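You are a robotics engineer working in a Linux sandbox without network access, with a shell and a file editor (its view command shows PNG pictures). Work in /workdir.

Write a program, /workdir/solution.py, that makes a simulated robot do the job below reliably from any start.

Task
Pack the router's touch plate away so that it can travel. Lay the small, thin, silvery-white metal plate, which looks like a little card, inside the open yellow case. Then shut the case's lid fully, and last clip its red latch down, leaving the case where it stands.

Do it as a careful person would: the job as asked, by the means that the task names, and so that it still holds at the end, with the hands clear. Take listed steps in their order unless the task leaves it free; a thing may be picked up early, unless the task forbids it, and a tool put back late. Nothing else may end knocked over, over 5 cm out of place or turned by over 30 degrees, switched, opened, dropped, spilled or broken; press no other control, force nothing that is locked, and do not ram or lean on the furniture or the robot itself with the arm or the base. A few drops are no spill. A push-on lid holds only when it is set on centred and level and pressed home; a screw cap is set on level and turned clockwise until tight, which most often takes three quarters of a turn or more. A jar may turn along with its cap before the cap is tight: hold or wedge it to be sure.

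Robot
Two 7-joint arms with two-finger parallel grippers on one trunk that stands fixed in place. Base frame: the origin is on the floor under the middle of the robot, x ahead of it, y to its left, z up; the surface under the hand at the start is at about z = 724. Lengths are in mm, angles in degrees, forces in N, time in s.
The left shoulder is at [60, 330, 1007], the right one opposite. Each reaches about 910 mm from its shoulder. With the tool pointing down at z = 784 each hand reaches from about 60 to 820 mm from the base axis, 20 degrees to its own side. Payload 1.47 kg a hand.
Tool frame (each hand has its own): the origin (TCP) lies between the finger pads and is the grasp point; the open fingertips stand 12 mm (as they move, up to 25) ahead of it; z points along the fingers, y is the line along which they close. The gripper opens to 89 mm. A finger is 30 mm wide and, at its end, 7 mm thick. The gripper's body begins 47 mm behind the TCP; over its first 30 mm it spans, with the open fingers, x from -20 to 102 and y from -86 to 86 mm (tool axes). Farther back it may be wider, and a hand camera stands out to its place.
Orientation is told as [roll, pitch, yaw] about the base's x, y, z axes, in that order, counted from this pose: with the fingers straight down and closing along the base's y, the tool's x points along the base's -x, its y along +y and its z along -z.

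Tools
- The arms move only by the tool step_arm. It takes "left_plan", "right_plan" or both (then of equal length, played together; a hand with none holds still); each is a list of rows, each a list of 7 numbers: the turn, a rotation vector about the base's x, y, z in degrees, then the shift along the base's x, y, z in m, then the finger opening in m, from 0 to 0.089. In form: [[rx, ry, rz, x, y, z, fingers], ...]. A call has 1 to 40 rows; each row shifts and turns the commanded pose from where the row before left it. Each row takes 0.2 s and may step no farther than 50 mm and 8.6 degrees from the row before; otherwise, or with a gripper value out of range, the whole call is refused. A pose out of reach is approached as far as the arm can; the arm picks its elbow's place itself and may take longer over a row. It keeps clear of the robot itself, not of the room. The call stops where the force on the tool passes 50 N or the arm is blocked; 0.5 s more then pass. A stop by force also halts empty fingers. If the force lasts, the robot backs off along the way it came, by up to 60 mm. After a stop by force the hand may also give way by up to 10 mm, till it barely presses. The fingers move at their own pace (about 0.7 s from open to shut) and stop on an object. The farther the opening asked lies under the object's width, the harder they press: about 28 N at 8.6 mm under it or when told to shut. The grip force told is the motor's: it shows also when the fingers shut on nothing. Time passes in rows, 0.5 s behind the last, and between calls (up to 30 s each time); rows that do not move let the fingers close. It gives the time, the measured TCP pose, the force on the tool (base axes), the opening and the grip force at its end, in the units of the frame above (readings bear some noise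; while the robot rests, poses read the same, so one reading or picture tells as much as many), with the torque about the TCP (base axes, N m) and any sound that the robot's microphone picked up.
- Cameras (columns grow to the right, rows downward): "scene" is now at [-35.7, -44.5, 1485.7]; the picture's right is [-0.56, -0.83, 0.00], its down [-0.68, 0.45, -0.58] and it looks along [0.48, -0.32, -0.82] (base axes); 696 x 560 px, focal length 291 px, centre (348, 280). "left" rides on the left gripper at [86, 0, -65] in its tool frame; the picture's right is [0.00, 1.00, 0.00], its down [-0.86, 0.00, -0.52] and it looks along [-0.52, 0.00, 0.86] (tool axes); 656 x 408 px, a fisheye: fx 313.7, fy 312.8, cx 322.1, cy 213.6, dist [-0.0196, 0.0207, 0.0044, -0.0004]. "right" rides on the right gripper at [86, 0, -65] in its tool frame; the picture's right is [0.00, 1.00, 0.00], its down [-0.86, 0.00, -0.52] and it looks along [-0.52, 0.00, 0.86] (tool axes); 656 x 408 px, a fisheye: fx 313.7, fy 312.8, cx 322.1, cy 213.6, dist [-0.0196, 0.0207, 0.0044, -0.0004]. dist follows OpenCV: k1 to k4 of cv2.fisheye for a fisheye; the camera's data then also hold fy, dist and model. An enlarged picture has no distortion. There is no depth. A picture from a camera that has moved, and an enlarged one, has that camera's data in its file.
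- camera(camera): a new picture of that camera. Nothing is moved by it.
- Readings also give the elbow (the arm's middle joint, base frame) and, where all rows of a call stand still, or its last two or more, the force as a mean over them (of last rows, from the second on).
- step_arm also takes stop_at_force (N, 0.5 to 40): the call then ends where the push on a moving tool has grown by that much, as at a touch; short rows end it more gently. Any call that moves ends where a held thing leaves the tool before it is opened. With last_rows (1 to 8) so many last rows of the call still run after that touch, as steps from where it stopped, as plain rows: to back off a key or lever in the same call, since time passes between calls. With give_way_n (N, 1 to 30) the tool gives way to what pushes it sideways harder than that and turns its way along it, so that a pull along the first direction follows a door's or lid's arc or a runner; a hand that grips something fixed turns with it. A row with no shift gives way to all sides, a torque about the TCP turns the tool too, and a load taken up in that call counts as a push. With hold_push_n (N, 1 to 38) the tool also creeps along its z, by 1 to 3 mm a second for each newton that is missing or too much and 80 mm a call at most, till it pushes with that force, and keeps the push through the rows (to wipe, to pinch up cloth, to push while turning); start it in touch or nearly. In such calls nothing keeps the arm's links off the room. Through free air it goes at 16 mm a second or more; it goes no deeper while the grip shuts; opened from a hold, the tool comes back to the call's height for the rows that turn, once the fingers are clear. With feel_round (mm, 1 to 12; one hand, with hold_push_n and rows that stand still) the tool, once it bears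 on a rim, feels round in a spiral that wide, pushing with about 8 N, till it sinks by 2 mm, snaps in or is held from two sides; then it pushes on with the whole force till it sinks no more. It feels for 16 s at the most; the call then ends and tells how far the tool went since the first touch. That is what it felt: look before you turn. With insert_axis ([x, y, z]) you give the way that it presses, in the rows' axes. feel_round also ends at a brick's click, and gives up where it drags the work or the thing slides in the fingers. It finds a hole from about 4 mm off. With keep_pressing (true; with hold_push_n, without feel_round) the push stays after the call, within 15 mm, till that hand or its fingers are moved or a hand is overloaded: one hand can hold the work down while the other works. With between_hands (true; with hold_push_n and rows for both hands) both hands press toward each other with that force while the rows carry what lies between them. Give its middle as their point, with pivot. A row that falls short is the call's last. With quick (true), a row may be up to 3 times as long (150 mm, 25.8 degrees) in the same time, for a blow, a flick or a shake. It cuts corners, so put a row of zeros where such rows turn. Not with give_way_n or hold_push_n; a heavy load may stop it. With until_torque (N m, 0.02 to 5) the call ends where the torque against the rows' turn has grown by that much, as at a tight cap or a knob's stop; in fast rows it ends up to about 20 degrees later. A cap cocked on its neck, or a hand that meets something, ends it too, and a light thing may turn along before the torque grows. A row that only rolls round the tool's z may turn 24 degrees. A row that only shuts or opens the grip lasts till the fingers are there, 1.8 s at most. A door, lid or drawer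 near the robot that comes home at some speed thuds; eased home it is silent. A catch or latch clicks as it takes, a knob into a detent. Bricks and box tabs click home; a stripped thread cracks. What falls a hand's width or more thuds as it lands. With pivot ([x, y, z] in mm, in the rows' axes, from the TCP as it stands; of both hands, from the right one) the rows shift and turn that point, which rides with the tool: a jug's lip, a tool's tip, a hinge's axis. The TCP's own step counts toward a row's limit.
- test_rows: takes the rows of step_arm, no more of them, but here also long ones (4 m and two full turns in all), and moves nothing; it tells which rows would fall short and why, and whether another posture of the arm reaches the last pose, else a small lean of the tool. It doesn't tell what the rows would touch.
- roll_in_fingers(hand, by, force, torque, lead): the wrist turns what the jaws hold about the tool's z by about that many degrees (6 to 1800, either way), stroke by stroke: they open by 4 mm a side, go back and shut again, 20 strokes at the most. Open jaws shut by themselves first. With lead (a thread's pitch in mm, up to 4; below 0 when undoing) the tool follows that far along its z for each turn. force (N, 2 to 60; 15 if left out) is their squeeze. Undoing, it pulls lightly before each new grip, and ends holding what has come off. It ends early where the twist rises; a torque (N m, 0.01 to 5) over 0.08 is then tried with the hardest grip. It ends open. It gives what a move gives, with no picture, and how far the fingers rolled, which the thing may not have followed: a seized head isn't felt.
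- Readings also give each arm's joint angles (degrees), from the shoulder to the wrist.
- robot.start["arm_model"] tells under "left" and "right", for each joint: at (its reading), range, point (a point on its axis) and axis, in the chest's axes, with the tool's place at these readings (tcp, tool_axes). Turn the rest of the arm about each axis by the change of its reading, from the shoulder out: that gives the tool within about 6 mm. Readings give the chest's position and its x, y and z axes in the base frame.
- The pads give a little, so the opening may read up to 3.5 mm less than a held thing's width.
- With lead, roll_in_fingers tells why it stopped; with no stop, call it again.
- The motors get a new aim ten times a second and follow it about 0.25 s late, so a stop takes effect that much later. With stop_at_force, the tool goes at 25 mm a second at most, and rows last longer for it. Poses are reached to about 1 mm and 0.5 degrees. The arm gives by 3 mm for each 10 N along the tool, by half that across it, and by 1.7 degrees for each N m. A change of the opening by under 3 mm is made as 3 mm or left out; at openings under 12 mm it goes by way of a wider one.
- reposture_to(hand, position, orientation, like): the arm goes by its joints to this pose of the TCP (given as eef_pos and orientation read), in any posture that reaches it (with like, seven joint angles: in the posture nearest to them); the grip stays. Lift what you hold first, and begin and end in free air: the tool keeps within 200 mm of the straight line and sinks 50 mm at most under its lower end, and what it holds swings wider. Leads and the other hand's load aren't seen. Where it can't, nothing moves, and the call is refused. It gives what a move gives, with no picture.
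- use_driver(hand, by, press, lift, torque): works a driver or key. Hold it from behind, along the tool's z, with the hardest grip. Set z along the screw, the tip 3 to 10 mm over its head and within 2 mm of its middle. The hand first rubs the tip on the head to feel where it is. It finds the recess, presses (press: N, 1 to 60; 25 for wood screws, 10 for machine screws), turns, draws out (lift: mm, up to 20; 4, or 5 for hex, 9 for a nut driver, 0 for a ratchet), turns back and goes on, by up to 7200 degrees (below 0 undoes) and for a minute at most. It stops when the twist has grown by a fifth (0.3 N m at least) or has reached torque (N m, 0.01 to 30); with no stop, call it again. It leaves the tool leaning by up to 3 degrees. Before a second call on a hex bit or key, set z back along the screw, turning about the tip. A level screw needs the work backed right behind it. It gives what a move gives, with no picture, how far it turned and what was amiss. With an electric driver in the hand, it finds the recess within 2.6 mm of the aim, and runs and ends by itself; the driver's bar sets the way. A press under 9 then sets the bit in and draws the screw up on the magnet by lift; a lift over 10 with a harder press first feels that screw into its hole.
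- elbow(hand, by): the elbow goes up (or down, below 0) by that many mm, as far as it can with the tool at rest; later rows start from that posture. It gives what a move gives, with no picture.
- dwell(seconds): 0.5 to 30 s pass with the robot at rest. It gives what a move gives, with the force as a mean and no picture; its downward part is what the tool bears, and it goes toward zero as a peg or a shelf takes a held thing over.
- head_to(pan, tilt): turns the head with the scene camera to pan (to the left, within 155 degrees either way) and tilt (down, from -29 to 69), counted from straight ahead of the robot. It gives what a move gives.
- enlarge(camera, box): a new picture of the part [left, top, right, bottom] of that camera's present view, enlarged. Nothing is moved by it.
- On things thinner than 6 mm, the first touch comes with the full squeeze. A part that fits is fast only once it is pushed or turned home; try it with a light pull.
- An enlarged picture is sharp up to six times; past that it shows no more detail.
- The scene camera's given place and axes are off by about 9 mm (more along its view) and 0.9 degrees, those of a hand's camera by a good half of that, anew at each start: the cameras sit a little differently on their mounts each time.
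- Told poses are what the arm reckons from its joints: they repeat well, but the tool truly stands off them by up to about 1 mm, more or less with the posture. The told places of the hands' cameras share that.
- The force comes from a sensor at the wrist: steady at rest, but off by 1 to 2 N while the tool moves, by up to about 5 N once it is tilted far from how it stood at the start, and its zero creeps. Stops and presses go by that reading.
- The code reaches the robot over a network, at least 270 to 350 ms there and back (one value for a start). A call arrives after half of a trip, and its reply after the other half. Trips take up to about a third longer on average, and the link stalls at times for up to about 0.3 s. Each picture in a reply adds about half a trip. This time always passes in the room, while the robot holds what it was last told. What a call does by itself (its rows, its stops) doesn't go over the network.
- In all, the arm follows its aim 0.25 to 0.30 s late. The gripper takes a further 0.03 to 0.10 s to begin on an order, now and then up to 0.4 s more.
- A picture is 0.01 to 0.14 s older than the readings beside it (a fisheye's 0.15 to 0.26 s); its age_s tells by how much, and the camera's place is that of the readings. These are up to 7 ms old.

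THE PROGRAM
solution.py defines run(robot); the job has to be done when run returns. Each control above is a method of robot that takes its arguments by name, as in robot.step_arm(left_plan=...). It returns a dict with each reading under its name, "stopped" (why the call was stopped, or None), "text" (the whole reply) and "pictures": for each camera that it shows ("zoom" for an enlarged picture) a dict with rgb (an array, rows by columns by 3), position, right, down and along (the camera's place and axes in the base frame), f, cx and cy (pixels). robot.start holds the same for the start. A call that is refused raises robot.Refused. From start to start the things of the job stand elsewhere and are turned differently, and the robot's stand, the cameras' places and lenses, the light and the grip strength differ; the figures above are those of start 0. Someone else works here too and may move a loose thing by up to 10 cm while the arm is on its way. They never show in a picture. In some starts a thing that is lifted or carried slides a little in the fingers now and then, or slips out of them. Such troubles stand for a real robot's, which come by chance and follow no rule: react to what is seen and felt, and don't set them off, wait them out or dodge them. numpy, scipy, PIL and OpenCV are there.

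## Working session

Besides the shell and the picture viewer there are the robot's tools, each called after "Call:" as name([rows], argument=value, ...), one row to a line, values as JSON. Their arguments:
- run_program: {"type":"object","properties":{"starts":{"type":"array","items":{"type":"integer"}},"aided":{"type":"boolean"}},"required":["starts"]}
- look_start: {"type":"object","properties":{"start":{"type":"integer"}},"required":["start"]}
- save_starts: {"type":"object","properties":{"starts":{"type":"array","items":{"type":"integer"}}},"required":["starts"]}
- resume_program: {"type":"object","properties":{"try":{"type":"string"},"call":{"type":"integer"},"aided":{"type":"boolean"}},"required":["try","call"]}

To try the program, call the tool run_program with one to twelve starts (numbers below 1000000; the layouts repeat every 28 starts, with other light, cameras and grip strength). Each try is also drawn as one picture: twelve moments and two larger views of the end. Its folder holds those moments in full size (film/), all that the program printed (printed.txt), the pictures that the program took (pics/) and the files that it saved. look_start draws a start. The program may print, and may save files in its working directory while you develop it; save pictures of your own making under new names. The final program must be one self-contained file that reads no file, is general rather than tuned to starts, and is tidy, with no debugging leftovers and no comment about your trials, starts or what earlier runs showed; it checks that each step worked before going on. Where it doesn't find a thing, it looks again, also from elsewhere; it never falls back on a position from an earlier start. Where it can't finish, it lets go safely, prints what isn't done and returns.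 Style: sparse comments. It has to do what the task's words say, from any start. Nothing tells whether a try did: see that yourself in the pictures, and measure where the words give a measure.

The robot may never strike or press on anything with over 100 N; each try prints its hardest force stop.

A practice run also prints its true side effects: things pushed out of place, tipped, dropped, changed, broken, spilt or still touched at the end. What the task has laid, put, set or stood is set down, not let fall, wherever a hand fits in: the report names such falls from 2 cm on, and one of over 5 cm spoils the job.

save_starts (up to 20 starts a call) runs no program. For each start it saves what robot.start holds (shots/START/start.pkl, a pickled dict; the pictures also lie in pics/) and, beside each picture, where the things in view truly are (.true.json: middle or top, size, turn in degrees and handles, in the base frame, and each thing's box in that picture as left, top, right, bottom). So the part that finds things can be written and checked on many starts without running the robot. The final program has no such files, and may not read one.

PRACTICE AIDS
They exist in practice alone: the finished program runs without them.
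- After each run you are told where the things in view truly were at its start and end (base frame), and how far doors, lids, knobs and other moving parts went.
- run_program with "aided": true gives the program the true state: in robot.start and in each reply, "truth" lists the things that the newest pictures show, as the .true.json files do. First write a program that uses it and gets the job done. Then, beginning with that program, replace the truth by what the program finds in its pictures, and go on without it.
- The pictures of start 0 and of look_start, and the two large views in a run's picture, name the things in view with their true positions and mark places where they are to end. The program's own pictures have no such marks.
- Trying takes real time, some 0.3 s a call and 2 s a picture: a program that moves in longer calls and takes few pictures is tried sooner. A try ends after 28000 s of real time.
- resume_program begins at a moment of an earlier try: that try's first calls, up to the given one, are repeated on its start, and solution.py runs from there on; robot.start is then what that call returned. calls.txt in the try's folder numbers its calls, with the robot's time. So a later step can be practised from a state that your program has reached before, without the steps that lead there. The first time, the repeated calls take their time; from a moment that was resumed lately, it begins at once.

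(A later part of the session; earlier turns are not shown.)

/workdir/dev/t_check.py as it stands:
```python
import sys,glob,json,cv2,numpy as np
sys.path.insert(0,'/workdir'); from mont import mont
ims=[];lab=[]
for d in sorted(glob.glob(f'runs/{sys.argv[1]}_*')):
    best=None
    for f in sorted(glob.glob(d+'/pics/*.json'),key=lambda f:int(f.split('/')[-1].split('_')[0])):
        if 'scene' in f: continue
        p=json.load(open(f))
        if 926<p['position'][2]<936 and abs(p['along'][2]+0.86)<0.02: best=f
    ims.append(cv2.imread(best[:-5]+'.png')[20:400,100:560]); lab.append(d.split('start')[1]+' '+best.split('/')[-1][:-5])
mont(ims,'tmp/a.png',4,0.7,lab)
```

View /workdir/tmp/a.png

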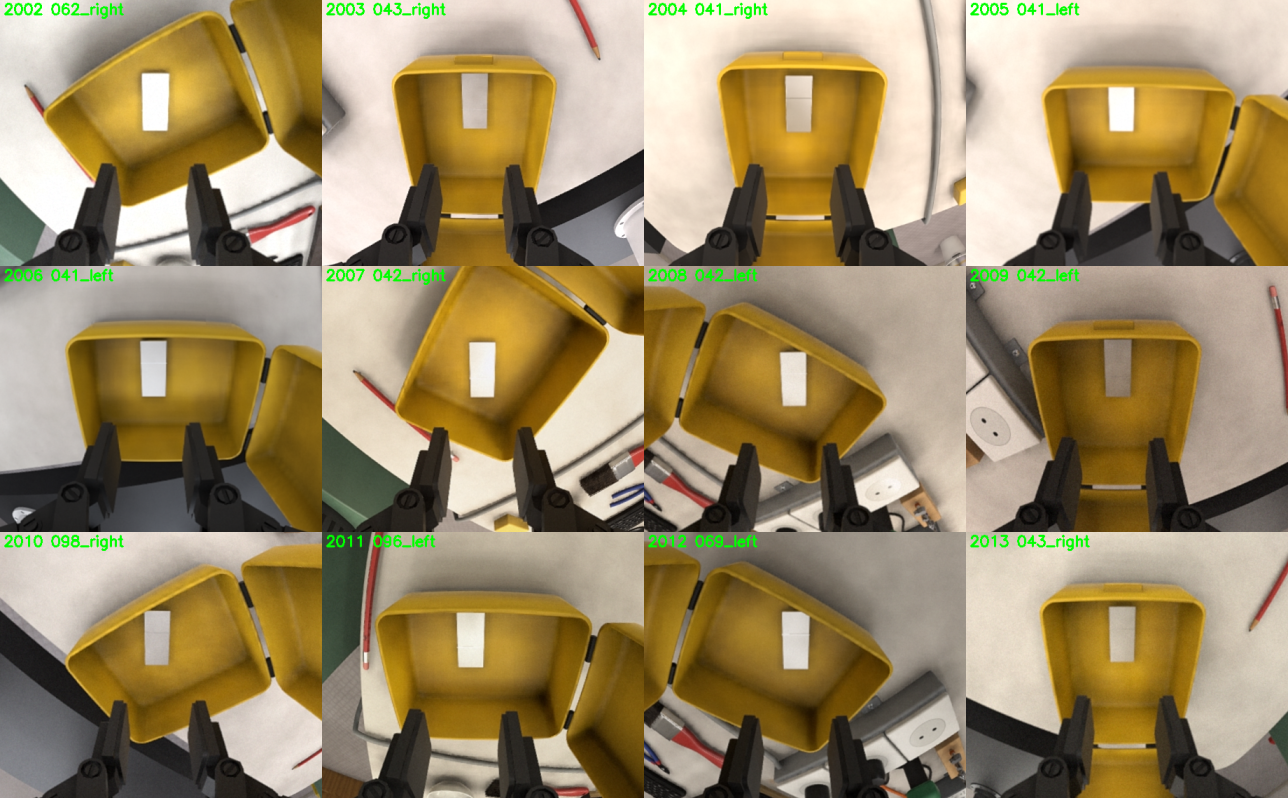

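View /workdir/runs/033_start2011/film.png

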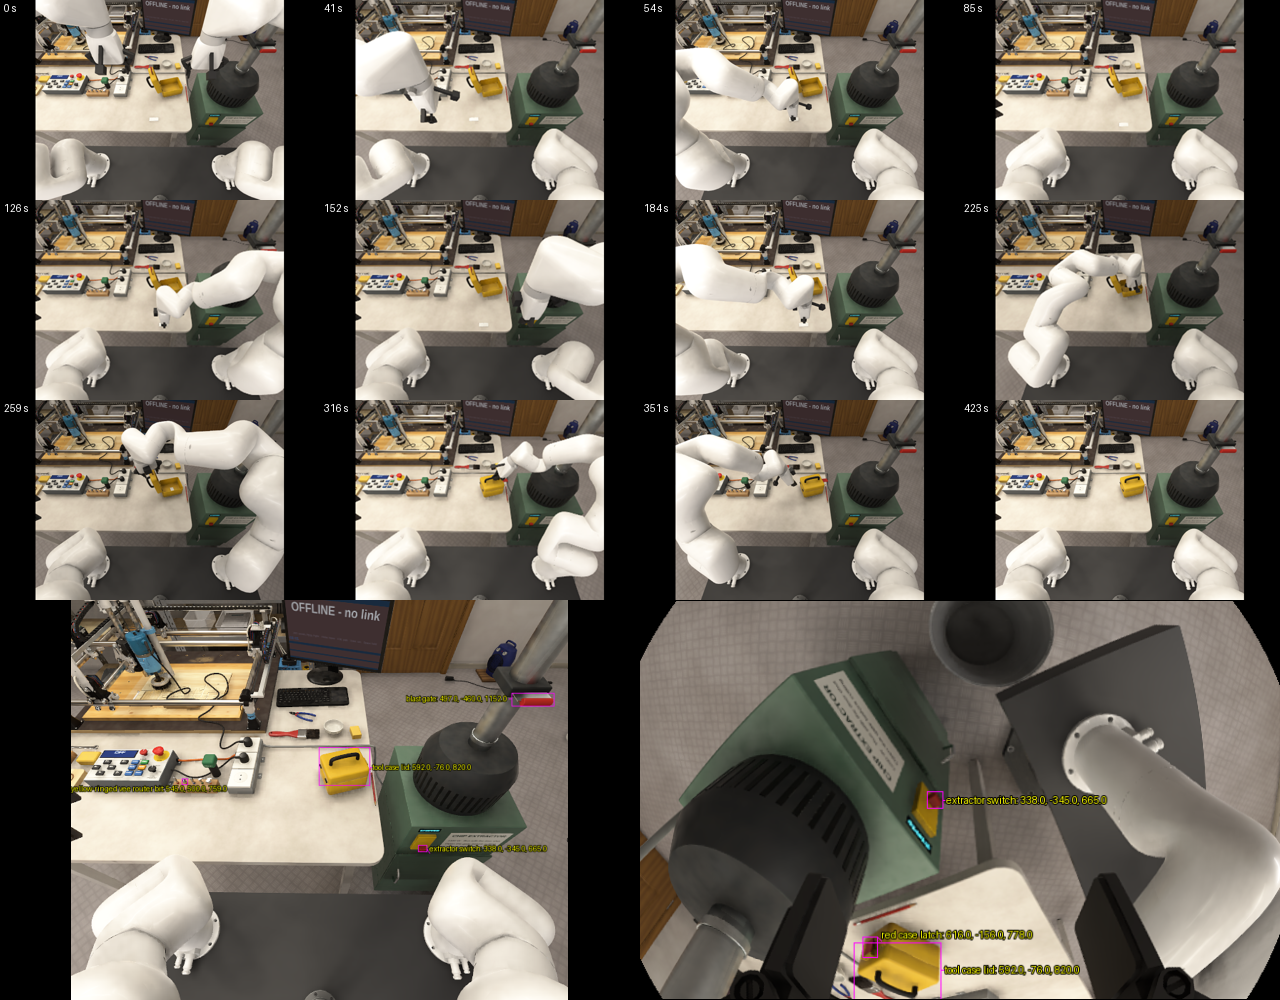

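Call:
run_program(starts=[2014,2015,2016,2017,2018,2019,2020,2021,2022,2023,2024,2025])

```text
start 2014: the program ran to its end; ended at 266 s after 110 calls; force stops 0; side effects: none; picture: runs/034_start2014/film.png
truly, at the start (base frame, mm): aluminium touch plate middle [367.0, 103.0, 725.0], turned -74.0 degrees; yellow case top [535.0, -178.0, 728.0], turned 95.0 degrees; tool case lid middle [546.0, -306.0, 853.0], turned to 105.0 degrees (shut 0.0, open 105.0); red case latch middle [546.0, -313.0, 956.0], turned to 80.0 degrees (shut 0.0, open 80.0)
truly, at the end (base frame, mm): tool case lid middle [537.0, -176.0, 820.0], turned to -0.0 degrees (shut 0.0, open 105.0); red case latch middle [530.0, -93.0, 778.0], turned to 0.0 degrees (shut 0.0, open 80.0); blast gate middle [497.0, -760.0, 1152.0], slid to 0.0 (shut 0.0, open 68.0)
truly, parts that move: tool case lid turns from 0 (shut) to 105 (open) degrees: 105 at the start, -0 to 105 on the way, -0 at the end; red case latch turns from 0 (shut) to 80 (open) degrees: 80 at the start, 0 to 80 on the way, 0 at the end; blast gate slides from 0 (shut) to 68 (open) mm: 0 at the start, 0 to 0 on the way, 0 at the end; program dial turns from 0 (shut) to 180 (open) degrees: 0 at the start, 0 to 0 on the way, 0 at the end; Reset button slides from 0 (shut) to 3 (open) mm: -0 at the start, -0 to -0 on the way, -0 at the end; Hold button slides from 0 (shut) to 3 (open) mm: -0 at the start, -0 to -0 on the way, -0 at the end; extractor switch slides from 0 (shut) to 30 (open) mm: -0 at the start, -0 to -0 on the way, -0 at the end; pliers handle turns from -14 (shut) to 8 (open) degrees: 0 at the start, 0 to 0 on the way, 0 at the end
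Done: plate in the case, lid shut, latch clipped.

start 2015: the program ran to its end; ended at 258 s after 116 calls; force stops 0; side effects: none; picture: runs/034_start2015/film.png
truly, at the start (base frame, mm): aluminium touch plate middle [348.0, -108.0, 725.0], turned -96.0 degrees; yellow case top [467.0, -118.0, 728.0], turned 111.0 degrees; tool case lid middle [513.0, -238.0, 853.0], turned to 105.0 degrees (shut 0.0, open 105.0); red case latch middle [515.0, -245.0, 956.0], turned to 80.0 degrees (shut 0.0, open 80.0); blast gate middle [447.0, -710.0, 1152.0], slid to 0.0 (shut 0.0, open 68.0); orange-ringed surfacing router bit middle [495.0, 160.0, 755.0], turned 180.0 degrees; control box plug middle [600.0, 50.0, 774.0], turned 180.0 degrees; green-ringed dovetail router bit middle [495.0, 190.0, 757.0], turned 180.0 degrees; yellow tool case middle [466.0, -115.0, 755.0], turned 111.0 degrees; stick battery middle [565.0, 165.0, 770.0], turned -90.0 degrees; blue-ringed ball router bit middle [495.0, 220.0, 760.0], turned 180.0 degrees; yellow-ringed vee router bit middle [495.0, 250.0, 759.0], turned 180.0 degrees
truly, at the end (base frame, mm): tool case lid middle [469.0, -121.0, 820.0], turned to -0.0 degrees (shut 0.0, open 105.0); red case latch middle [438.0, -44.0, 778.0], turned to 0.0 degrees (shut 0.0, open 80.0); blast gate middle [447.0, -710.0, 1152.0], slid to 0.0 (shut 0.0, open 68.0); Z minus button middle [520.0, 500.0, 782.0], slid to -0.0 (shut 0.0, open 3.0); Probe button middle [520.0, 458.0, 782.0], slid to -0.0 (shut 0.0, open 3.0); Reset button middle [520.0, 422.0, 782.0], slid to -0.0 (shut 0.0, open 3.0); Y minus button middle [520.0, 565.0, 782.0], slid to -0.0 (shut 0.0, open 3.0); extractor switch middle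 [288.0, -595.0, 665.0], slid to -0.0 (shut 0.0, open 30.0); Park button middle [548.0, 458.0, 782.0], slid to -0.0 (shut 0.0, open 3.0); program dial middle [536.0, 374.0, 788.0], turned to 0.0 degrees (shut 0.0, open 180.0); X plus button middle [548.0, 536.0, 782.0], slid to -0.0 (shut 0.0, open 3.0); Hold button middle [548.0, 422.0, 782.0], slid to -0.0 (shut 0.0, open 3.0)
truly, parts that move: tool case lid turns from 0 (shut) to 105 (open) degrees: 105 at the start, -0 to 105 on the way, -0 at the end; red case latch turns from 0 (shut) to 80 (open) degrees: 80 at the start, 0 to 80 on the way, 0 at the end; blast gate slides from 0 (shut) to 68 (open) mm: 0 at the start, 0 to 0 on the way, 0 at the end; Z minus button slides from 0 (shut) to 3 (open) mm: -0 at the start, -0 to -0 on the way, -0 at the end; Probe button slides from 0 (shut) to 3 (open) mm: -0 at the start, -0 to -0 on the way, -0 at the end; Reset button slides from 0 (shut) to 3 (open) mm: -0 at the start, -0 to -0 on the way, -0 at the end; Y minus button slides from 0 (shut) to 3 (open) mm: -0 at the start, -0 to -0 on the way, -0 at the end; Park button slides from 0 (shut) to 3 (open) mm: -0 at the start, -0 to -0 on the way, -0 at the end
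Done: plate in the case, lid shut, latch clipped.

start 2016: the program ran to its end; ended at 317 s after 128 calls; force stops 0; side effects: none; picture: runs/034_start2016/film.png
truly, at the start (base frame, mm): aluminium touch plate middle [392.0, -34.0, 725.0], turned 38.0 degrees; yellow case top [394.0, -252.0, 728.0], turned 157.0 degrees; tool case lid middle [512.0, -302.0, 853.0], turned to 105.0 degrees (shut 0.0, open 105.0); red case latch middle [519.0, -304.0, 956.0], turned to 80.0 degrees (shut 0.0, open 80.0); orange-ringed surfacing router bit middle [495.0, 110.0, 755.0], turned 180.0 degrees; pencil middle [510.0, -476.0, 728.0], turned 180.0 degrees; green-ringed dovetail router bit middle [495.0, 140.0, 757.0], turned 180.0 degrees
truly, at the end (base frame, mm): tool case lid middle [393.0, -250.0, 820.0], turned to -0.0 degrees (shut 0.0, open 105.0); red case latch middle [316.0, -219.0, 778.0], turned to -0.0 degrees (shut 0.0, open 80.0); blast gate middle [447.0, -760.0, 1152.0], slid to 0.0 (shut 0.0, open 68.0); Y minus button middle [520.0, 515.0, 782.0], slid to -0.0 (shut 0.0, open 3.0); Z minus button middle [520.0, 450.0, 782.0], slid to -0.0 (shut 0.0, open 3.0); Probe button middle [520.0, 408.0, 782.0], slid to -0.0 (shut 0.0, open 3.0); Reset button middle [520.0, 372.0, 782.0], slid to -0.0 (shut 0.0, open 3.0); yellow tool case middle [390.0, -249.0, 755.0], turned 158.0 degrees; X plus button middle [548.0, 486.0, 782.0], slid to -0.0 (shut 0.0, open 3.0); extractor switch middle [288.0, -645.0, 665.0], slid to -0.0 (shut 0.0, open 30.0); X minus button middle [548.0, 544.0, 782.0], slid to -0.0 (shut 0.0, open 3.0); Park button middle [548.0, 408.0, 782.0], slid to -0.0 (shut 0.0, open 3.0)
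truly, parts that move: tool case lid turns from 0 (shut) to 105 (open) degrees: 105 at the start, -0 to 105 on the way, -0 at the end; red case latch turns from 0 (shut) to 80 (open) degrees: 80 at the start, -0 to 80 on the way, -0 at the end; Y minus button slides from 0 (shut) to 3 (open) mm: -0 at the start, -0 to -0 on the way, -0 at the end; Z minus button slides from 0 (shut) to 3 (open) mm: -0 at the start, -0 to -0 on the way, -0 at the end; Probe button slides from 0 (shut) to 3 (open) mm: -0 at the start, -0 to -0 on the way, -0 at the end; Reset button slides from 0 (shut) to 3 (open) mm: -0 at the start, -0 to -0 on the way, -0 at the end; X plus button slides from 0 (shut) to 3 (open) mm: -0 at the start, -0 to -0 on the way, -0 at the end; X minus button slides from 0 (shut) to 3 (open) mm: -0 at the start, -0 to -0 on the way, -0 at the end
stow_plate: the plate is not where it was seen
Done: plate in the case, lid shut, latch clipped.

start 2017: the program ran to its end; ended at 261 s after 109 calls; force stops 0; side effects: none; picture: runs/034_start2017/film.png
truly, at the start (base frame, mm): aluminium touch plate middle [322.0, -146.0, 725.0], turned -107.0 degrees; yellow case top [399.0, -3.0, 728.0], turned -58.0 degrees; tool case lid middle [330.0, 105.0, 853.0], turned to 105.0 degrees (shut 0.0, open 105.0); red case latch middle [326.0, 111.0, 956.0], turned to 80.0 degrees (shut 0.0, open 80.0); orange-ringed surfacing router bit middle [495.0, 210.0, 755.0], turned 180.0 degrees; green-ringed dovetail router bit middle [495.0, 240.0, 757.0], turned 180.0 degrees; blue-ringed ball router bit middle [495.0, 270.0, 760.0], turned 180.0 degrees; yellow-ringed vee router bit middle [495.0, 300.0, 759.0], turned 180.0 degrees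; stick battery middle [565.0, 215.0, 770.0], turned -90.0 degrees; red-ringed straight router bit middle [495.0, 330.0, 761.0], turned 180.0 degrees; beech bit block middle [495.0, 270.0, 739.0], turned 180.0 degrees; yellow tool case middle [401.0, -6.0, 755.0], turned -58.0 degrees; control box plug middle [600.0, 100.0, 774.0], turned 180.0 degrees
truly, at the end (base frame, mm): tool case lid middle [400.0, -7.0, 820.0], turned to -0.0 degrees (shut 0.0, open 105.0); red case latch middle [444.0, -77.0, 778.0], turned to 0.0 degrees (shut 0.0, open 80.0); extractor switch middle [288.0, -545.0, 665.0], slid to -0.0 (shut 0.0, open 30.0); Reset button middle [520.0, 472.0, 782.0], slid to -0.0 (shut 0.0, open 3.0); Probe button middle [520.0, 508.0, 782.0], slid to -0.0 (shut 0.0, open 3.0); Z minus button middle [520.0, 550.0, 782.0], slid to -0.0 (shut 0.0, open 3.0); program dial middle [536.0, 424.0, 788.0], turned to 0.0 degrees (shut 0.0, open 180.0); Y minus button middle [520.0, 615.0, 782.0], slid to -0.0 (shut 0.0, open 3.0); Hold button middle [548.0, 472.0, 782.0], slid to -0.0 (shut 0.0, open 3.0); Park button middle [548.0, 508.0, 782.0], slid to -0.0 (shut 0.0, open 3.0)
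truly, parts that move: tool case lid turns from 0 (shut) to 105 (open) degrees: 105 at the start, -0 to 105 on the way, -0 at the end; red case latch turns from 0 (shut) to 80 (open) degrees: 80 at the start, 0 to 80 on the way, 0 at the end; Reset button slides from 0 (shut) to 3 (open) mm: -0 at the start, -0 to -0 on the way, -0 at the end; Probe button slides from 0 (shut) to 3 (open) mm: -0 at the start, -0 to -0 on the way, -0 at the end; Z minus button slides from 0 (shut) to 3 (open) mm: -0 at the start, -0 to -0 on the way, -0 at the end; program dial turns from 0 (shut) to 180 (open) degrees: 0 at the start, 0 to 0 on the way, 0 at the end; Y minus button slides from 0 (shut) to 3 (open) mm: -0 at the start, -0 to -0 on the way, -0 at the end; Hold button slides from 0 (shut) to 3 (open) mm: -0 at the start, -0 to -0 on the way, -0 at the end
Done: plate in the case, lid shut, latch clipped.

start 2018: the program ran to its end; ended at 255 s after 110 calls; force stops 0; side effects: none; picture: runs/034_start2018/film.png
truly, at the start (base frame, mm): aluminium touch plate middle [355.0, 206.0, 725.0], turned 63.0 degrees; yellow case top [311.0, 42.0, 728.0], turned 122.0 degrees; tool case lid middle [379.0, -67.0, 853.0], turned to 105.0 degrees (shut 0.0, open 105.0); red case latch middle [383.0, -73.0, 956.0], turned to 80.0 degrees (shut 0.0, open 80.0); orange-ringed surfacing router bit middle [495.0, 160.0, 755.0], turned 180.0 degrees; green-ringed dovetail router bit middle [495.0, 190.0, 757.0], turned 180.0 degrees; blue-ringed ball router bit middle [495.0, 220.0, 760.0], turned 180.0 degrees; yellow-ringed vee router bit middle [495.0, 250.0, 759.0], turned 180.0 degrees
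truly, at the end (base frame, mm): tool case lid middle [313.0, 42.0, 820.0], turned to -0.0 degrees (shut 0.0, open 105.0); red case latch middle [268.0, 112.0, 778.0], turned to -0.0 degrees (shut 0.0, open 80.0); Z minus button middle [520.0, 500.0, 782.0], slid to -0.0 (shut 0.0, open 3.0); Probe button middle [520.0, 458.0, 782.0], slid to -0.0 (shut 0.0, open 3.0); Reset button middle [520.0, 422.0, 782.0], slid to -0.0 (shut 0.0, open 3.0); Y minus button middle [520.0, 565.0, 782.0], slid to -0.0 (shut 0.0, open 3.0); extractor switch middle [288.0, -595.0, 665.0], slid to -0.0 (shut 0.0, open 30.0); Park button middle [548.0, 458.0, 782.0], slid to -0.0 (shut 0.0, open 3.0); program dial middle [536.0, 374.0, 788.0], turned to 0.0 degrees (shut 0.0, open 180.0); X plus button middle [548.0, 536.0, 782.0], slid to -0.0 (shut 0.0, open 3.0); Hold button middle [548.0, 422.0, 782.0], slid to -0.0 (shut 0.0, open 3.0)
truly, parts that move: tool case lid turns from 0 (shut) to 105 (open) degrees: 105 at the start, -0 to 105 on the way, -0 at the end; red case latch turns from 0 (shut) to 80 (open) degrees: 80 at the start, -0 to 80 on the way, -0 at the end; Z minus button slides from 0 (shut) to 3 (open) mm: -0 at the start, -0 to -0 on the way, -0 at the end; Probe button slides from 0 (shut) to 3 (open) mm: -0 at the start, -0 to -0 on the way, -0 at the end; Reset button slides from 0 (shut) to 3 (open) mm: -0 at the start, -0 to -0 on the way, -0 at the end; Y minus button slides from 0 (shut) to 3 (open) mm: -0 at the start, -0 to -0 on the way, -0 at the end; Park button slides from 0 (shut) to 3 (open) mm: -0 at the start, -0 to -0 on the way, -0 at the end; program dial turns from 0 (shut) to 180 (open) degrees: 0 at the start, 0 to 0 on the way, 0 at the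 end
Done: plate in the case, lid shut, latch clipped.

start 2019: the program ran to its end; ended at 277 s after 111 calls; force stops 0; side effects: none; picture: runs/034_start2019/film.png
truly, at the start (base frame, mm): aluminium touch plate middle [365.0, 84.0, 725.0], turned 102.0 degrees; yellow case top [620.0, -92.0, 728.0], turned -119.0 degrees; tool case lid middle [681.0, 20.0, 853.0], turned to 105.0 degrees (shut 0.0, open 105.0); red case latch middle [685.0, 27.0, 956.0], turned to 80.0 degrees (shut 0.0, open 80.0); orange-ringed surfacing router bit middle [495.0, 210.0, 755.0], turned 180.0 degrees; green-ringed dovetail router bit middle [495.0, 240.0, 757.0], turned 180.0 degrees; stick battery middle [565.0, 215.0, 770.0], turned -90.0 degrees; blue-ringed ball router bit middle [495.0, 270.0, 760.0], turned 180.0 degrees; control box plug middle [600.0, 100.0, 774.0], turned 180.0 degrees; yellow-ringed vee router bit middle [495.0, 300.0, 759.0], turned 180.0 degrees
truly, at the end (base frame, mm): tool case lid middle [619.0, -94.0, 820.0], turned to -0.0 degrees (shut 0.0, open 105.0); red case latch middle [582.0, -168.0, 778.0], turned to 0.0 degrees (shut 0.0, open 80.0); extractor switch middle [288.0, -545.0, 665.0], slid to -0.0 (shut 0.0, open 30.0); Reset button middle [520.0, 472.0, 782.0], slid to -0.0 (shut 0.0, open 3.0); Probe button middle [520.0, 508.0, 782.0], slid to -0.0 (shut 0.0, open 3.0); Z minus button middle [520.0, 550.0, 782.0], slid to -0.0 (shut 0.0, open 3.0); program dial middle [536.0, 424.0, 788.0], turned to 0.0 degrees (shut 0.0, open 180.0); Y minus button middle [520.0, 615.0, 782.0], slid to -0.0 (shut 0.0, open 3.0); Hold button middle [548.0, 472.0, 782.0], slid to -0.0 (shut 0.0, open 3.0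); Park button middle [548.0, 508.0, 782.0], slid to -0.0 (shut 0.0, open 3.0)
truly, parts that move: tool case lid turns from 0 (shut) to 105 (open) degrees: 105 at the start, -0 to 105 on the way, -0 at the end; red case latch turns from 0 (shut) to 80 (open) degrees: 80 at the start, 0 to 80 on the way, 0 at the end; Reset button slides from 0 (shut) to 3 (open) mm: -0 at the start, -0 to -0 on the way, -0 at the end; Probe button slides from 0 (shut) to 3 (open) mm: -0 at the start, -0 to -0 on the way, -0 at the end; Z minus button slides from 0 (shut) to 3 (open) mm: -0 at the start, -0 to -0 on the way, -0 at the end; program dial turns from 0 (shut) to 180 (open) degrees: 0 at the start, 0 to 0 on the way, 0 at the end; Y minus button slides from 0 (shut) to 3 (open) mm: -0 at the start, -0 to -0 on the way, -0 at the end; Hold button slides from 0 (shut) to 3 (open) mm: -0 at the start, -0 to -0 on the way, -0 at the end
Done: plate in the case, lid shut, latch clipped.

start 2020: the program ran to its end; ended at 277 s after 114 calls; force stops 0; side effects: none; picture: runs/034_start2020/film.png
truly, at the start (base frame, mm): aluminium touch plate middle [260.0, 267.0, 725.0], turned 68.0 degrees; yellow case top [348.0, -23.0, 728.0], turned -37.0 degrees; tool case lid middle [246.0, 55.0, 853.0], turned to 105.0 degrees (shut 0.0, open 105.0); red case latch middle [240.0, 59.0, 956.0], turned to 80.0 degrees (shut 0.0, open 80.0); yellow-ringed vee router bit middle [495.0, 250.0, 759.0], turned 180.0 degrees; green-ringed dovetail router bit middle [495.0, 190.0, 757.0], turned 180.0 degrees; blue-ringed ball router bit middle [495.0, 220.0, 760.0], turned 180.0 degrees; orange-ringed surfacing router bit middle [495.0, 160.0, 755.0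], turned 180.0 degrees; yellow tool case middle [351.0, -25.0, 755.0], turned -37.0 degrees; red-ringed straight router bit middle [495.0, 280.0, 761.0], turned 180.0 degrees; stick battery middle [565.0, 165.0, 770.0], turned -90.0 degrees; beech bit block middle [495.0, 220.0, 739.0], turned -180.0 degrees; program dial middle [536.0, 374.0, 788.0], turned to 0.0 degrees (shut 0.0, open 180.0); pencil middle [398.0, -266.0, 728.0], turned 180.0 degrees
truly, at the end (base frame, mm): tool case lid middle [352.0, -25.0, 820.0], turned to -0.0 degrees (shut 0.0, open 105.0); red case latch middle [416.0, -77.0, 778.0], turned to -0.0 degrees (shut 0.0, open 80.0); Z minus button middle [520.0, 500.0, 782.0], slid to -0.0 (shut 0.0, open 3.0); Probe button middle [520.0, 458.0, 782.0], slid to -0.0 (shut 0.0, open 3.0); Reset button middle [520.0, 422.0, 782.0], slid to -0.0 (shut 0.0, open 3.0); Y minus button middle [520.0, 565.0, 782.0], slid to -0.0 (shut 0.0, open 3.0); extractor switch middle [288.0, -595.0, 665.0], slid to -0.0 (shut 0.0, open 30.0); Park button middle [548.0, 458.0, 782.0], slid to -0.0 (shut 0.0, open 3.0); program dial middle [536.0, 374.0, 788.0], turned to 0.0 degrees (shut 0.0, open 180.0); X plus button middle [548.0, 536.0, 782.0], slid to -0.0 (shut 0.0, open 3.0); Hold button middle [548.0, 422.0, 782.0], slid to -0.0 (shut 0.0, open 3.0)
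truly, parts that move: tool case lid turns from 0 (shut) to 105 (open) degrees: 105 at the start, -0 to 105 on the way, -0 at the end; red case latch turns from 0 (shut) to 80 (open) degrees: 80 at the start, -0 to 80 on the way, -0 at the end; program dial turns from 0 (shut) to 180 (open) degrees: 0 at the start, 0 to 0 on the way, 0 at the end; Z minus button slides from 0 (shut) to 3 (open) mm: -0 at the start, -0 to -0 on the way, -0 at the end; Probe button slides from 0 (shut) to 3 (open) mm: -0 at the start, -0 to -0 on the way, -0 at the end; Reset button slides from 0 (shut) to 3 (open) mm: -0 at the start, -0 to -0 on the way, -0 at the end; Y minus button slides from 0 (shut) to 3 (open) mm: -0 at the start, -0 to -0 on the way, -0 at the end; Park button slides from 0 (shut) to 3 (open) mm: -0 at the start, -0 to -0 on the way, -0 at the end
Done: plate in the case, lid shut, latch clipped.

start 2021: the program ran to its end; ended at 303 s after 125 calls; force stops 0; side effects: none; picture: runs/034_start2021/film.png
truly, at the start (base frame, mm): aluminium touch plate middle [549.0, -84.0, 725.0], turned 38.0 degrees; yellow case top [575.0, -247.0, 728.0], turned -139.0 degrees; tool case lid middle [672.0, -163.0, 853.0], turned to 105.0 degrees (shut 0.0, open 105.0); red case latch middle [677.0, -159.0, 956.0], turned to 80.0 degrees (shut 0.0, open 80.0)
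truly, at the end (base frame, mm): tool case lid middle [572.0, -249.0, 820.0], turned to -0.0 degrees (shut 0.0, open 105.0); red case latch middle [509.0, -304.0, 778.0], turned to -0.0 degrees (shut 0.0, open 80.0); blast gate middle [497.0, -710.0, 1152.0], slid to 0.0 (shut 0.0, open 68.0); extractor switch middle [338.0, -595.0, 665.0], slid to -0.0 (shut 0.0, open 30.0)
truly, parts that move: tool case lid turns from 0 (shut) to 105 (open) degrees: 105 at the start, -0 to 105 on the way, -0 at the end; red case latch turns from 0 (shut) to 80 (open) degrees: 80 at the start, -0 to 80 on the way, -0 at the end; blast gate slides from 0 (shut) to 68 (open) mm: 0 at the start, 0 to 0 on the way, 0 at the end; extractor switch slides from 0 (shut) to 30 (open) mm: -0 at the start, -0 to -0 on the way, -0 at the end; pliers handle turns from -14 (shut) to 8 (open) degrees: 0 at the start, 0 to 0 on the way, 0 at the end; Space key slides from 0 (shut) to 2 (open) mm: -0 at the start, -0 to -0 on the way, -0 at the end
Done: plate in the case, lid shut, latch clipped.

start 2022: the program ran to its end; ended at 265 s after 109 calls; force stops 0; side effects: none; picture: runs/034_start2022/film.png
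truly, at the start (base frame, mm): aluminium touch plate middle [369.0, 297.0, 725.0], turned -56.0 degrees; yellow case top [358.0, -114.0, 728.0], turned -121.0 degrees; tool case lid middle [423.0, -4.0, 853.0], turned to 105.0 degrees (shut 0.0, open 105.0); red case latch middle [427.0, 2.0, 956.0], turned to 80.0 degrees (shut 0.0, open 80.0); yellow tool case middle [356.0, -117.0, 755.0], turned -121.0 degrees; orange-ringed surfacing router bit middle [495.0, 160.0, 755.0], turned 180.0 degrees; green-ringed dovetail router bit middle [495.0, 190.0, 757.0], turned 180.0 degrees; blue-ringed ball router bit middle [495.0, 220.0, 760.0], turned 180.0 degrees; yellow-ringed vee router bit middle [495.0, 250.0, 759.0], turned 180.0 degrees; stick battery middle [565.0, 165.0, 770.0], turned -90.0 degrees; pencil middle [456.0, -266.0, 728.0], turned 180.0 degrees; red-ringed straight router bit middle [495.0, 280.0, 761.0], turned 180.0 degrees; control box plug middle [600.0, 50.0, 774.0], turned 180.0 degrees; beech bit block middle [495.0, 220.0, 739.0], turned 180.0 degrees
truly, at the end (base frame, mm): tool case lid middle [356.0, -118.0, 820.0], turned to -0.0 degrees (shut 0.0, open 105.0); red case latch middle [315.0, -190.0, 778.0], turned to -0.0 degrees (shut 0.0, open 80.0); Z minus button middle [520.0, 500.0, 782.0], slid to -0.0 (shut 0.0, open 3.0); Probe button middle [520.0, 458.0, 782.0], slid to -0.0 (shut 0.0, open 3.0); Reset button middle [520.0, 422.0, 782.0], slid to -0.0 (shut 0.0, open 3.0); Y minus button middle [520.0, 565.0, 782.0], slid to -0.0 (shut 0.0, open 3.0); extractor switch middle [288.0, -595.0, 665.0], slid to -0.0 (shut 0.0, open 30.0); Park button middle [548.0, 458.0, 782.0], slid to -0.0 (shut 0.0, open 3.0); program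 dial middle [536.0, 374.0, 788.0], turned to 0.0 degrees (shut 0.0, open 180.0); X plus button middle [548.0, 536.0, 782.0], slid to -0.0 (shut 0.0, open 3.0); Hold button middle [548.0, 422.0, 782.0], slid to -0.0 (shut 0.0, open 3.0)
truly, parts that move: tool case lid turns from 0 (shut) to 105 (open) degrees: 105 at the start, -0 to 105 on the way, -0 at the end; red case latch turns from 0 (shut) to 80 (open) degrees: 80 at the start, -0 to 80 on the way, -0 at the end; Z minus button slides from 0 (shut) to 3 (open) mm: -0 at the start, -0 to -0 on the way, -0 at the end; Probe button slides from 0 (shut) to 3 (open) mm: -0 at the start, -0 to -0 on the way, -0 at the end; Reset button slides from 0 (shut) to 3 (open) mm: -0 at the start, -0 to -0 on the way, -0 at the end; Y minus button slides from 0 (shut) to 3 (open) mm: -0 at the start, -0 to -0 on the way, -0 at the end; Park button slides from 0 (shut) to 3 (open) mm: -0 at the start, -0 to -0 on the way, -0 at the end; program dial turns from 0 (shut) to 180 (open) degrees: 0 at the start, 0 to 0 on the way, 0 at the end
Done: plate in the case, lid shut, latch clipped.

start 2023: the program ran to its end; ended at 419 s after 170 calls; force stops 0; side effects: none; picture: runs/034_start2023/film.png
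truly, at the start (base frame, mm): aluminium touch plate middle [347.0, 283.0, 725.0], turned -96.0 degrees; yellow case top [272.0, -260.0, 728.0], turned -94.0 degrees; tool case lid middle [280.0, -132.0, 853.0], turned to 105.0 degrees (shut 0.0, open 105.0); red case latch middle [280.0, -125.0, 956.0], turned to 80.0 degrees (shut 0.0, open 80.0); blast gate middle [447.0, -660.0, 1152.0], slid to 0.0 (shut 0.0, open 68.0); yellow tool case middle [272.0, -263.0, 755.0], turned -94.0 degrees; pencil middle [510.0, -316.0, 728.0], turned 180.0 degrees
truly, at the end (base frame, mm): tool case lid middle [273.0, -264.0, 820.0], turned to -0.0 degrees (shut 0.0, open 105.0); red case latch middle [264.0, -346.0, 778.0], turned to -0.0 degrees (shut 0.0, open 80.0); yellow tool case middle [273.0, -267.0, 755.0], turned -96.0 degrees; extractor switch middle [288.0, -545.0, 665.0], slid to -0.0 (shut 0.0, open 30.0); Reset button middle [520.0, 472.0, 782.0], slid to -0.0 (shut 0.0, open 3.0); Probe button middle [520.0, 508.0, 782.0], slid to -0.0 (shut 0.0, open 3.0); Z minus button middle [520.0, 550.0, 782.0], slid to -0.0 (shut 0.0, open 3.0); program dial middle [536.0, 424.0, 788.0], turned to 0.0 degrees (shut 0.0, open 180.0); Y minus button middle [520.0, 615.0, 782.0], slid to -0.0 (shut 0.0, open 3.0); Hold button middle [548.0, 472.0, 782.0], slid to -0.0 (shut 0.0, open 3.0); Park button middle [548.0, 508.0, 782.0], slid to -0.0 (shut 0.0, open 3.0)
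truly, parts that move: tool case lid turns from 0 (shut) to 105 (open) degrees: 105 at the start, -0 to 105 on the way, -0 at the end; red case latch turns from 0 (shut) to 80 (open) degrees: 80 at the start, -0 to 80 on the way, -0 at the end; blast gate slides from 0 (shut) to 68 (open) mm: 0 at the start, 0 to 0 on the way, 0 at the end; Reset button slides from 0 (shut) to 3 (open) mm: -0 at the start, -0 to -0 on the way, -0 at the end; Probe button slides from 0 (shut) to 3 (open) mm: -0 at the start, -0 to -0 on the way, -0 at the end; Z minus button slides from 0 (shut) to 3 (open) mm: -0 at the start, -0 to -0 on the way, -0 at the end; program dial turns from 0 (shut) to 180 (open) degrees: 0 at the start, 0 to 0 on the way, 0 at the end; Y minus button slides from 0 (shut) to 3 (open) mm: -0 at the start, -0 to -0 on the way, -0 at the end
stow_plate: the fingers missed the plate
Done: plate in the case, lid shut, latch clipped.

start 2024: the program ran to its end; ended at 264 s after 110 calls; force stops 0; side effects: none; picture: runs/034_start2024/film.png
truly, at the start (base frame, mm): aluminium touch plate middle [264.0, -111.0, 725.0], turned 92.0 degrees; yellow case top [486.0, -148.0, 728.0], turned 111.0 degrees; tool case lid middle [531.0, -268.0, 853.0], turned to 105.0 degrees (shut 0.0, open 105.0); red case latch middle [534.0, -275.0, 956.0], turned to 80.0 degrees (shut 0.0, open 80.0); blast gate middle [447.0, -660.0, 1152.0], slid to 0.0 (shut 0.0, open 68.0)
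truly, at the end (base frame, mm): tool case lid middle [485.0, -144.0, 820.0], turned to -0.0 degrees (shut 0.0, open 105.0); red case latch middle [455.0, -66.0, 778.0], turned to -0.0 degrees (shut 0.0, open 80.0); blast gate middle [447.0, -660.0, 1152.0], slid to 0.0 (shut 0.0, open 68.0); extractor switch middle [288.0, -545.0, 665.0], slid to -0.0 (shut 0.0, open 30.0); Reset button middle [520.0, 472.0, 782.0], slid to -0.0 (shut 0.0, open 3.0); Probe button middle [520.0, 508.0, 782.0], slid to -0.0 (shut 0.0, open 3.0); Z minus button middle [520.0, 550.0, 782.0], slid to -0.0 (shut 0.0, open 3.0); program dial middle [536.0, 424.0, 788.0], turned to 0.0 degrees (shut 0.0, open 180.0); Y minus button middle [520.0, 615.0, 782.0], slid to -0.0 (shut 0.0, open 3.0); Hold button middle [548.0, 472.0, 782.0], slid to -0.0 (shut 0.0, open 3.0); Park button middle [548.0, 508.0, 782.0], slid to -0.0 (shut 0.0, open 3.0)
truly, parts that move: tool case lid turns from 0 (shut) to 105 (open) degrees: 105 at the start, -0 to 105 on the way, -0 at the end; red case latch turns from 0 (shut) to 80 (open) degrees: 80 at the start, -0 to 80 on the way, -0 at the end; blast gate slides from 0 (shut) to 68 (open) mm: 0 at the start, 0 to 0 on the way, 0 at the end; Reset button slides from 0 (shut) to 3 (open) mm: -0 at the start, -0 to -0 on the way, -0 at the end; Probe button slides from 0 (shut) to 3 (open) mm: -0 at the start, -0 to -0 on the way, -0 at the end; Z minus button slides from 0 (shut) to 3 (open) mm: -0 at the start, -0 to -0 on the way, -0 at the end; program dial turns from 0 (shut) to 180 (open) degrees: 0 at the start, 0 to 0 on the way, 0 at the end; Y minus button slides from 0 (shut) to 3 (open) mm: -0 at the start, -0 to -0 on the way, -0 at the end
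Done: plate in the case, lid shut, latch clipped.

start 2025: the program ran to its end; ended at 354 s after 148 calls; force stops 0; side effects: none; picture: runs/034_start2025/film.png
truly, at the start (base frame, mm): aluminium touch plate middle [233.0, -246.0, 725.0], turned -179.0 degrees; yellow case top [593.0, -303.0, 728.0], turned 90.0 degrees; tool case lid middle [593.0, -432.0, 853.0], turned to 105.0 degrees (shut 0.0, open 105.0); red case latch middle [593.0, -439.0, 956.0], turned to 80.0 degrees (shut 0.0, open 80.0); blast gate middle [447.0, -760.0, 1152.0], slid to 0.0 (shut 0.0, open 68.0); orange-ringed surfacing router bit middle [495.0, 110.0, 755.0], turned 180.0 degrees; control box plug middle [600.0, 0.0, 774.0], turned 180.0 degrees; green-ringed dovetail router bit middle [495.0, 140.0, 757.0], turned 180.0 degrees; stick battery middle [565.0, 115.0, 770.0], turned -90.0 degrees; blue-ringed ball router bit middle [495.0, 170.0, 760.0], turned 180.0 degrees; yellow-ringed vee router bit middle [495.0, 200.0, 759.0], turned 180.0 degrees; beech bit block middle [495.0, 170.0, 739.0], turned 180.0 degrees; router plug middle [686.0, 0.0, 774.0], turned 180.0 degrees; red-ringed straight router bit middle [495.0, 230.0, 761.0], turned 180.0 degrees; control box cord middle [576.0, 156.0, 740.0]
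truly, at the end (base frame, mm): tool case lid middle [595.0, -299.0, 820.0], turned to -0.0 degrees (shut 0.0, open 105.0); red case latch middle [594.0, -216.0, 778.0], turned to -0.0 degrees (shut 0.0, open 80.0); extractor switch middle [288.0, -645.0, 665.0], slid to -0.0 (shut 0.0, open 30.0)
truly, parts that move: tool case lid turns from 0 (shut) to 105 (open) degrees: 105 at the start, -0 to 105 on the way, -0 at the end; red case latch turns from 0 (shut) to 80 (open) degrees: 80 at the start, -0 to 80 on the way, -0 at the end; blast gate slides from 0 (shut) to 68 (open) mm: 0 at the start, 0 to 0 on the way, 0 at the end; Y minus button slides from 0 (shut) to 3 (open) mm: -0 at the start, -0 to -0 on the way, -0 at the end; Z minus button slides from 0 (shut) to 3 (open) mm: -0 at the start, -0 to -0 on the way, -0 at the end; Probe button slides from 0 (shut) to 3 (open) mm: -0 at the start, -0 to -0 on the way, -0 at the end; Reset button slides from 0 (shut) to 3 (open) mm: -0 at the start, -0 to -0 on the way, -0 at the end; X plus button slides from 0 (shut) to 3 (open) mm: -0 at the start, -0 to -0 on the way, -0 at the end
stow_plate: what was held has slipped from the fingers
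Done: plate in the case, lid shut, latch clipped.
```

```bash
cd /workdir && cmp solution.py tmp/final_v2.py && echo same && python3 dev/t_check.py 034
```

```text
sameTraceback (most recent call last):
  File "/workdir/dev/t_check.py", line 10, in <module>
    ims.append(cv2.imread(best[:-5]+'.png')[20:400,100:560]); lab.append(d.split('start')[1]+' '+best.split('/')[-1][:-5])
                          ~~~~^^^^^
TypeError: 'NoneType' object is not subscriptable
```

```bash
cd /workdir && cat dev/t_check.py; ls; ls tries 2>/dev/null | tail -30
```

```text
import sys,glob,json,cv2,numpy as np
sys.path.insert(0,'/workdir'); from mont import mont
ims=[];lab=[]
for d in sorted(glob.glob(f'runs/{sys.argv[1]}_*')):
    best=None
    for f in sorted(glob.glob(d+'/pics/*.json'),key=lambda f:int(f.split('/')[-1].split('_')[0])):
        if 'scene' in f: continue
        p=json.load(open(f))
        if 926<p['position'][2]<936 and abs(p['along'][2]+0.86)<0.02: best=f
    ims.append(cv2.imread(best[:-5]+'.png')[20:400,100:560]); lab.append(d.split('start')[1]+' '+best.split('/')[-1][:-5])
mont(ims,'tmp/a.png',4,0.7,lab)
build.sh
dev
fl.sh
last.sh
mont.py
pics
runs
shots
show.sh
solution.py
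start0
summ.py
tmp
```

```bash
cd /workdir && ls -d runs/034*; for d in runs/034_*; do echo $d $(ls $d/pics | wc -l); done; df -h . | tail -1; ls runs/034_*2014*; cat runs/034_*2014*/printed.txt | head -40
```

```text
runs/034_start2014
runs/034_start2015
runs/034_start2016
runs/034_start2017
runs/034_start2018
runs/034_start2019
runs/034_start2020
runs/034_start2021
runs/034_start2022
runs/034_start2023
runs/034_start2024
runs/034_start2025
runs/034_start2014 84
runs/034_start2015 84
runs/034_start2016 102
runs/034_start2017 84
runs/034_start2018 84
runs/034_start2019 84
runs/034_start2020 84
runs/034_start2021 90
runs/034_start2022 84
runs/034_start2023 132
runs/034_start2024 84
runs/034_start2025 110
/dev/vda        252G  5.0G   77G   7% /
calls.txt
film
film.png
pics
printed.txt
solution.py
Done: plate in the case, lid shut, latch clipped.
```

```bash
cd /workdir && python3 - <<'E'
import glob,json
for d in sorted(glob.glob('runs/034_*')):
    out=[]
    for f in sorted(glob.glob(d+'/pics/*.json'),key=lambda f:int(f.split('/')[-1].split('_')[0])):
        if 'scene' in f: continue
        p=json.load(open(f))
        if 920<p['position'][2]<945 and abs(p['along'][2]+0.86)<0.03: out.append((f.split('/')[-1][:-5],round(p['position'][2],1)))
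    print(d,out)
E
```

```text
runs/034_start2014 [('014_right', 921.5), ('042_right', 929.1)]
runs/034_start2015 [('041_right', 925.5)]
runs/034_start2016 [('012_left', 923.4), ('034_right', 921.6), ('060_right', 929.6)]
runs/034_start2017 [('013_left', 923.6), ('041_left', 931.4)]
runs/034_start2018 [('013_left', 923.3), ('041_left', 930.4)]
runs/034_start2019 [('014_right', 922.9), ('042_right', 929.1)]
runs/034_start2020 [('015_right', 921.3), ('043_right', 928.7)]
runs/034_start2021 [('024_right', 922.5), ('052_right', 928.4)]
runs/034_start2022 [('013_left', 922.3), ('041_left', 930.4)]
runs/034_start2023 [('013_left', 922.1), ('044_right', 921.8), ('071_right', 925.9), ('085_left', 923.6), ('109_left', 930.9)]
runs/034_start2024 [('013_right', 922.3), ('041_right', 928.8)]
runs/034_start2025 [('013_left', 922.7), ('050_right', 923.0), ('078_right', 930.1)]
```

```bash
cd /workdir && sed -i 's/926<p/924.5<p/' dev/t_check.py && python3 dev/t_check.py 034
```

```text
(no output)
```

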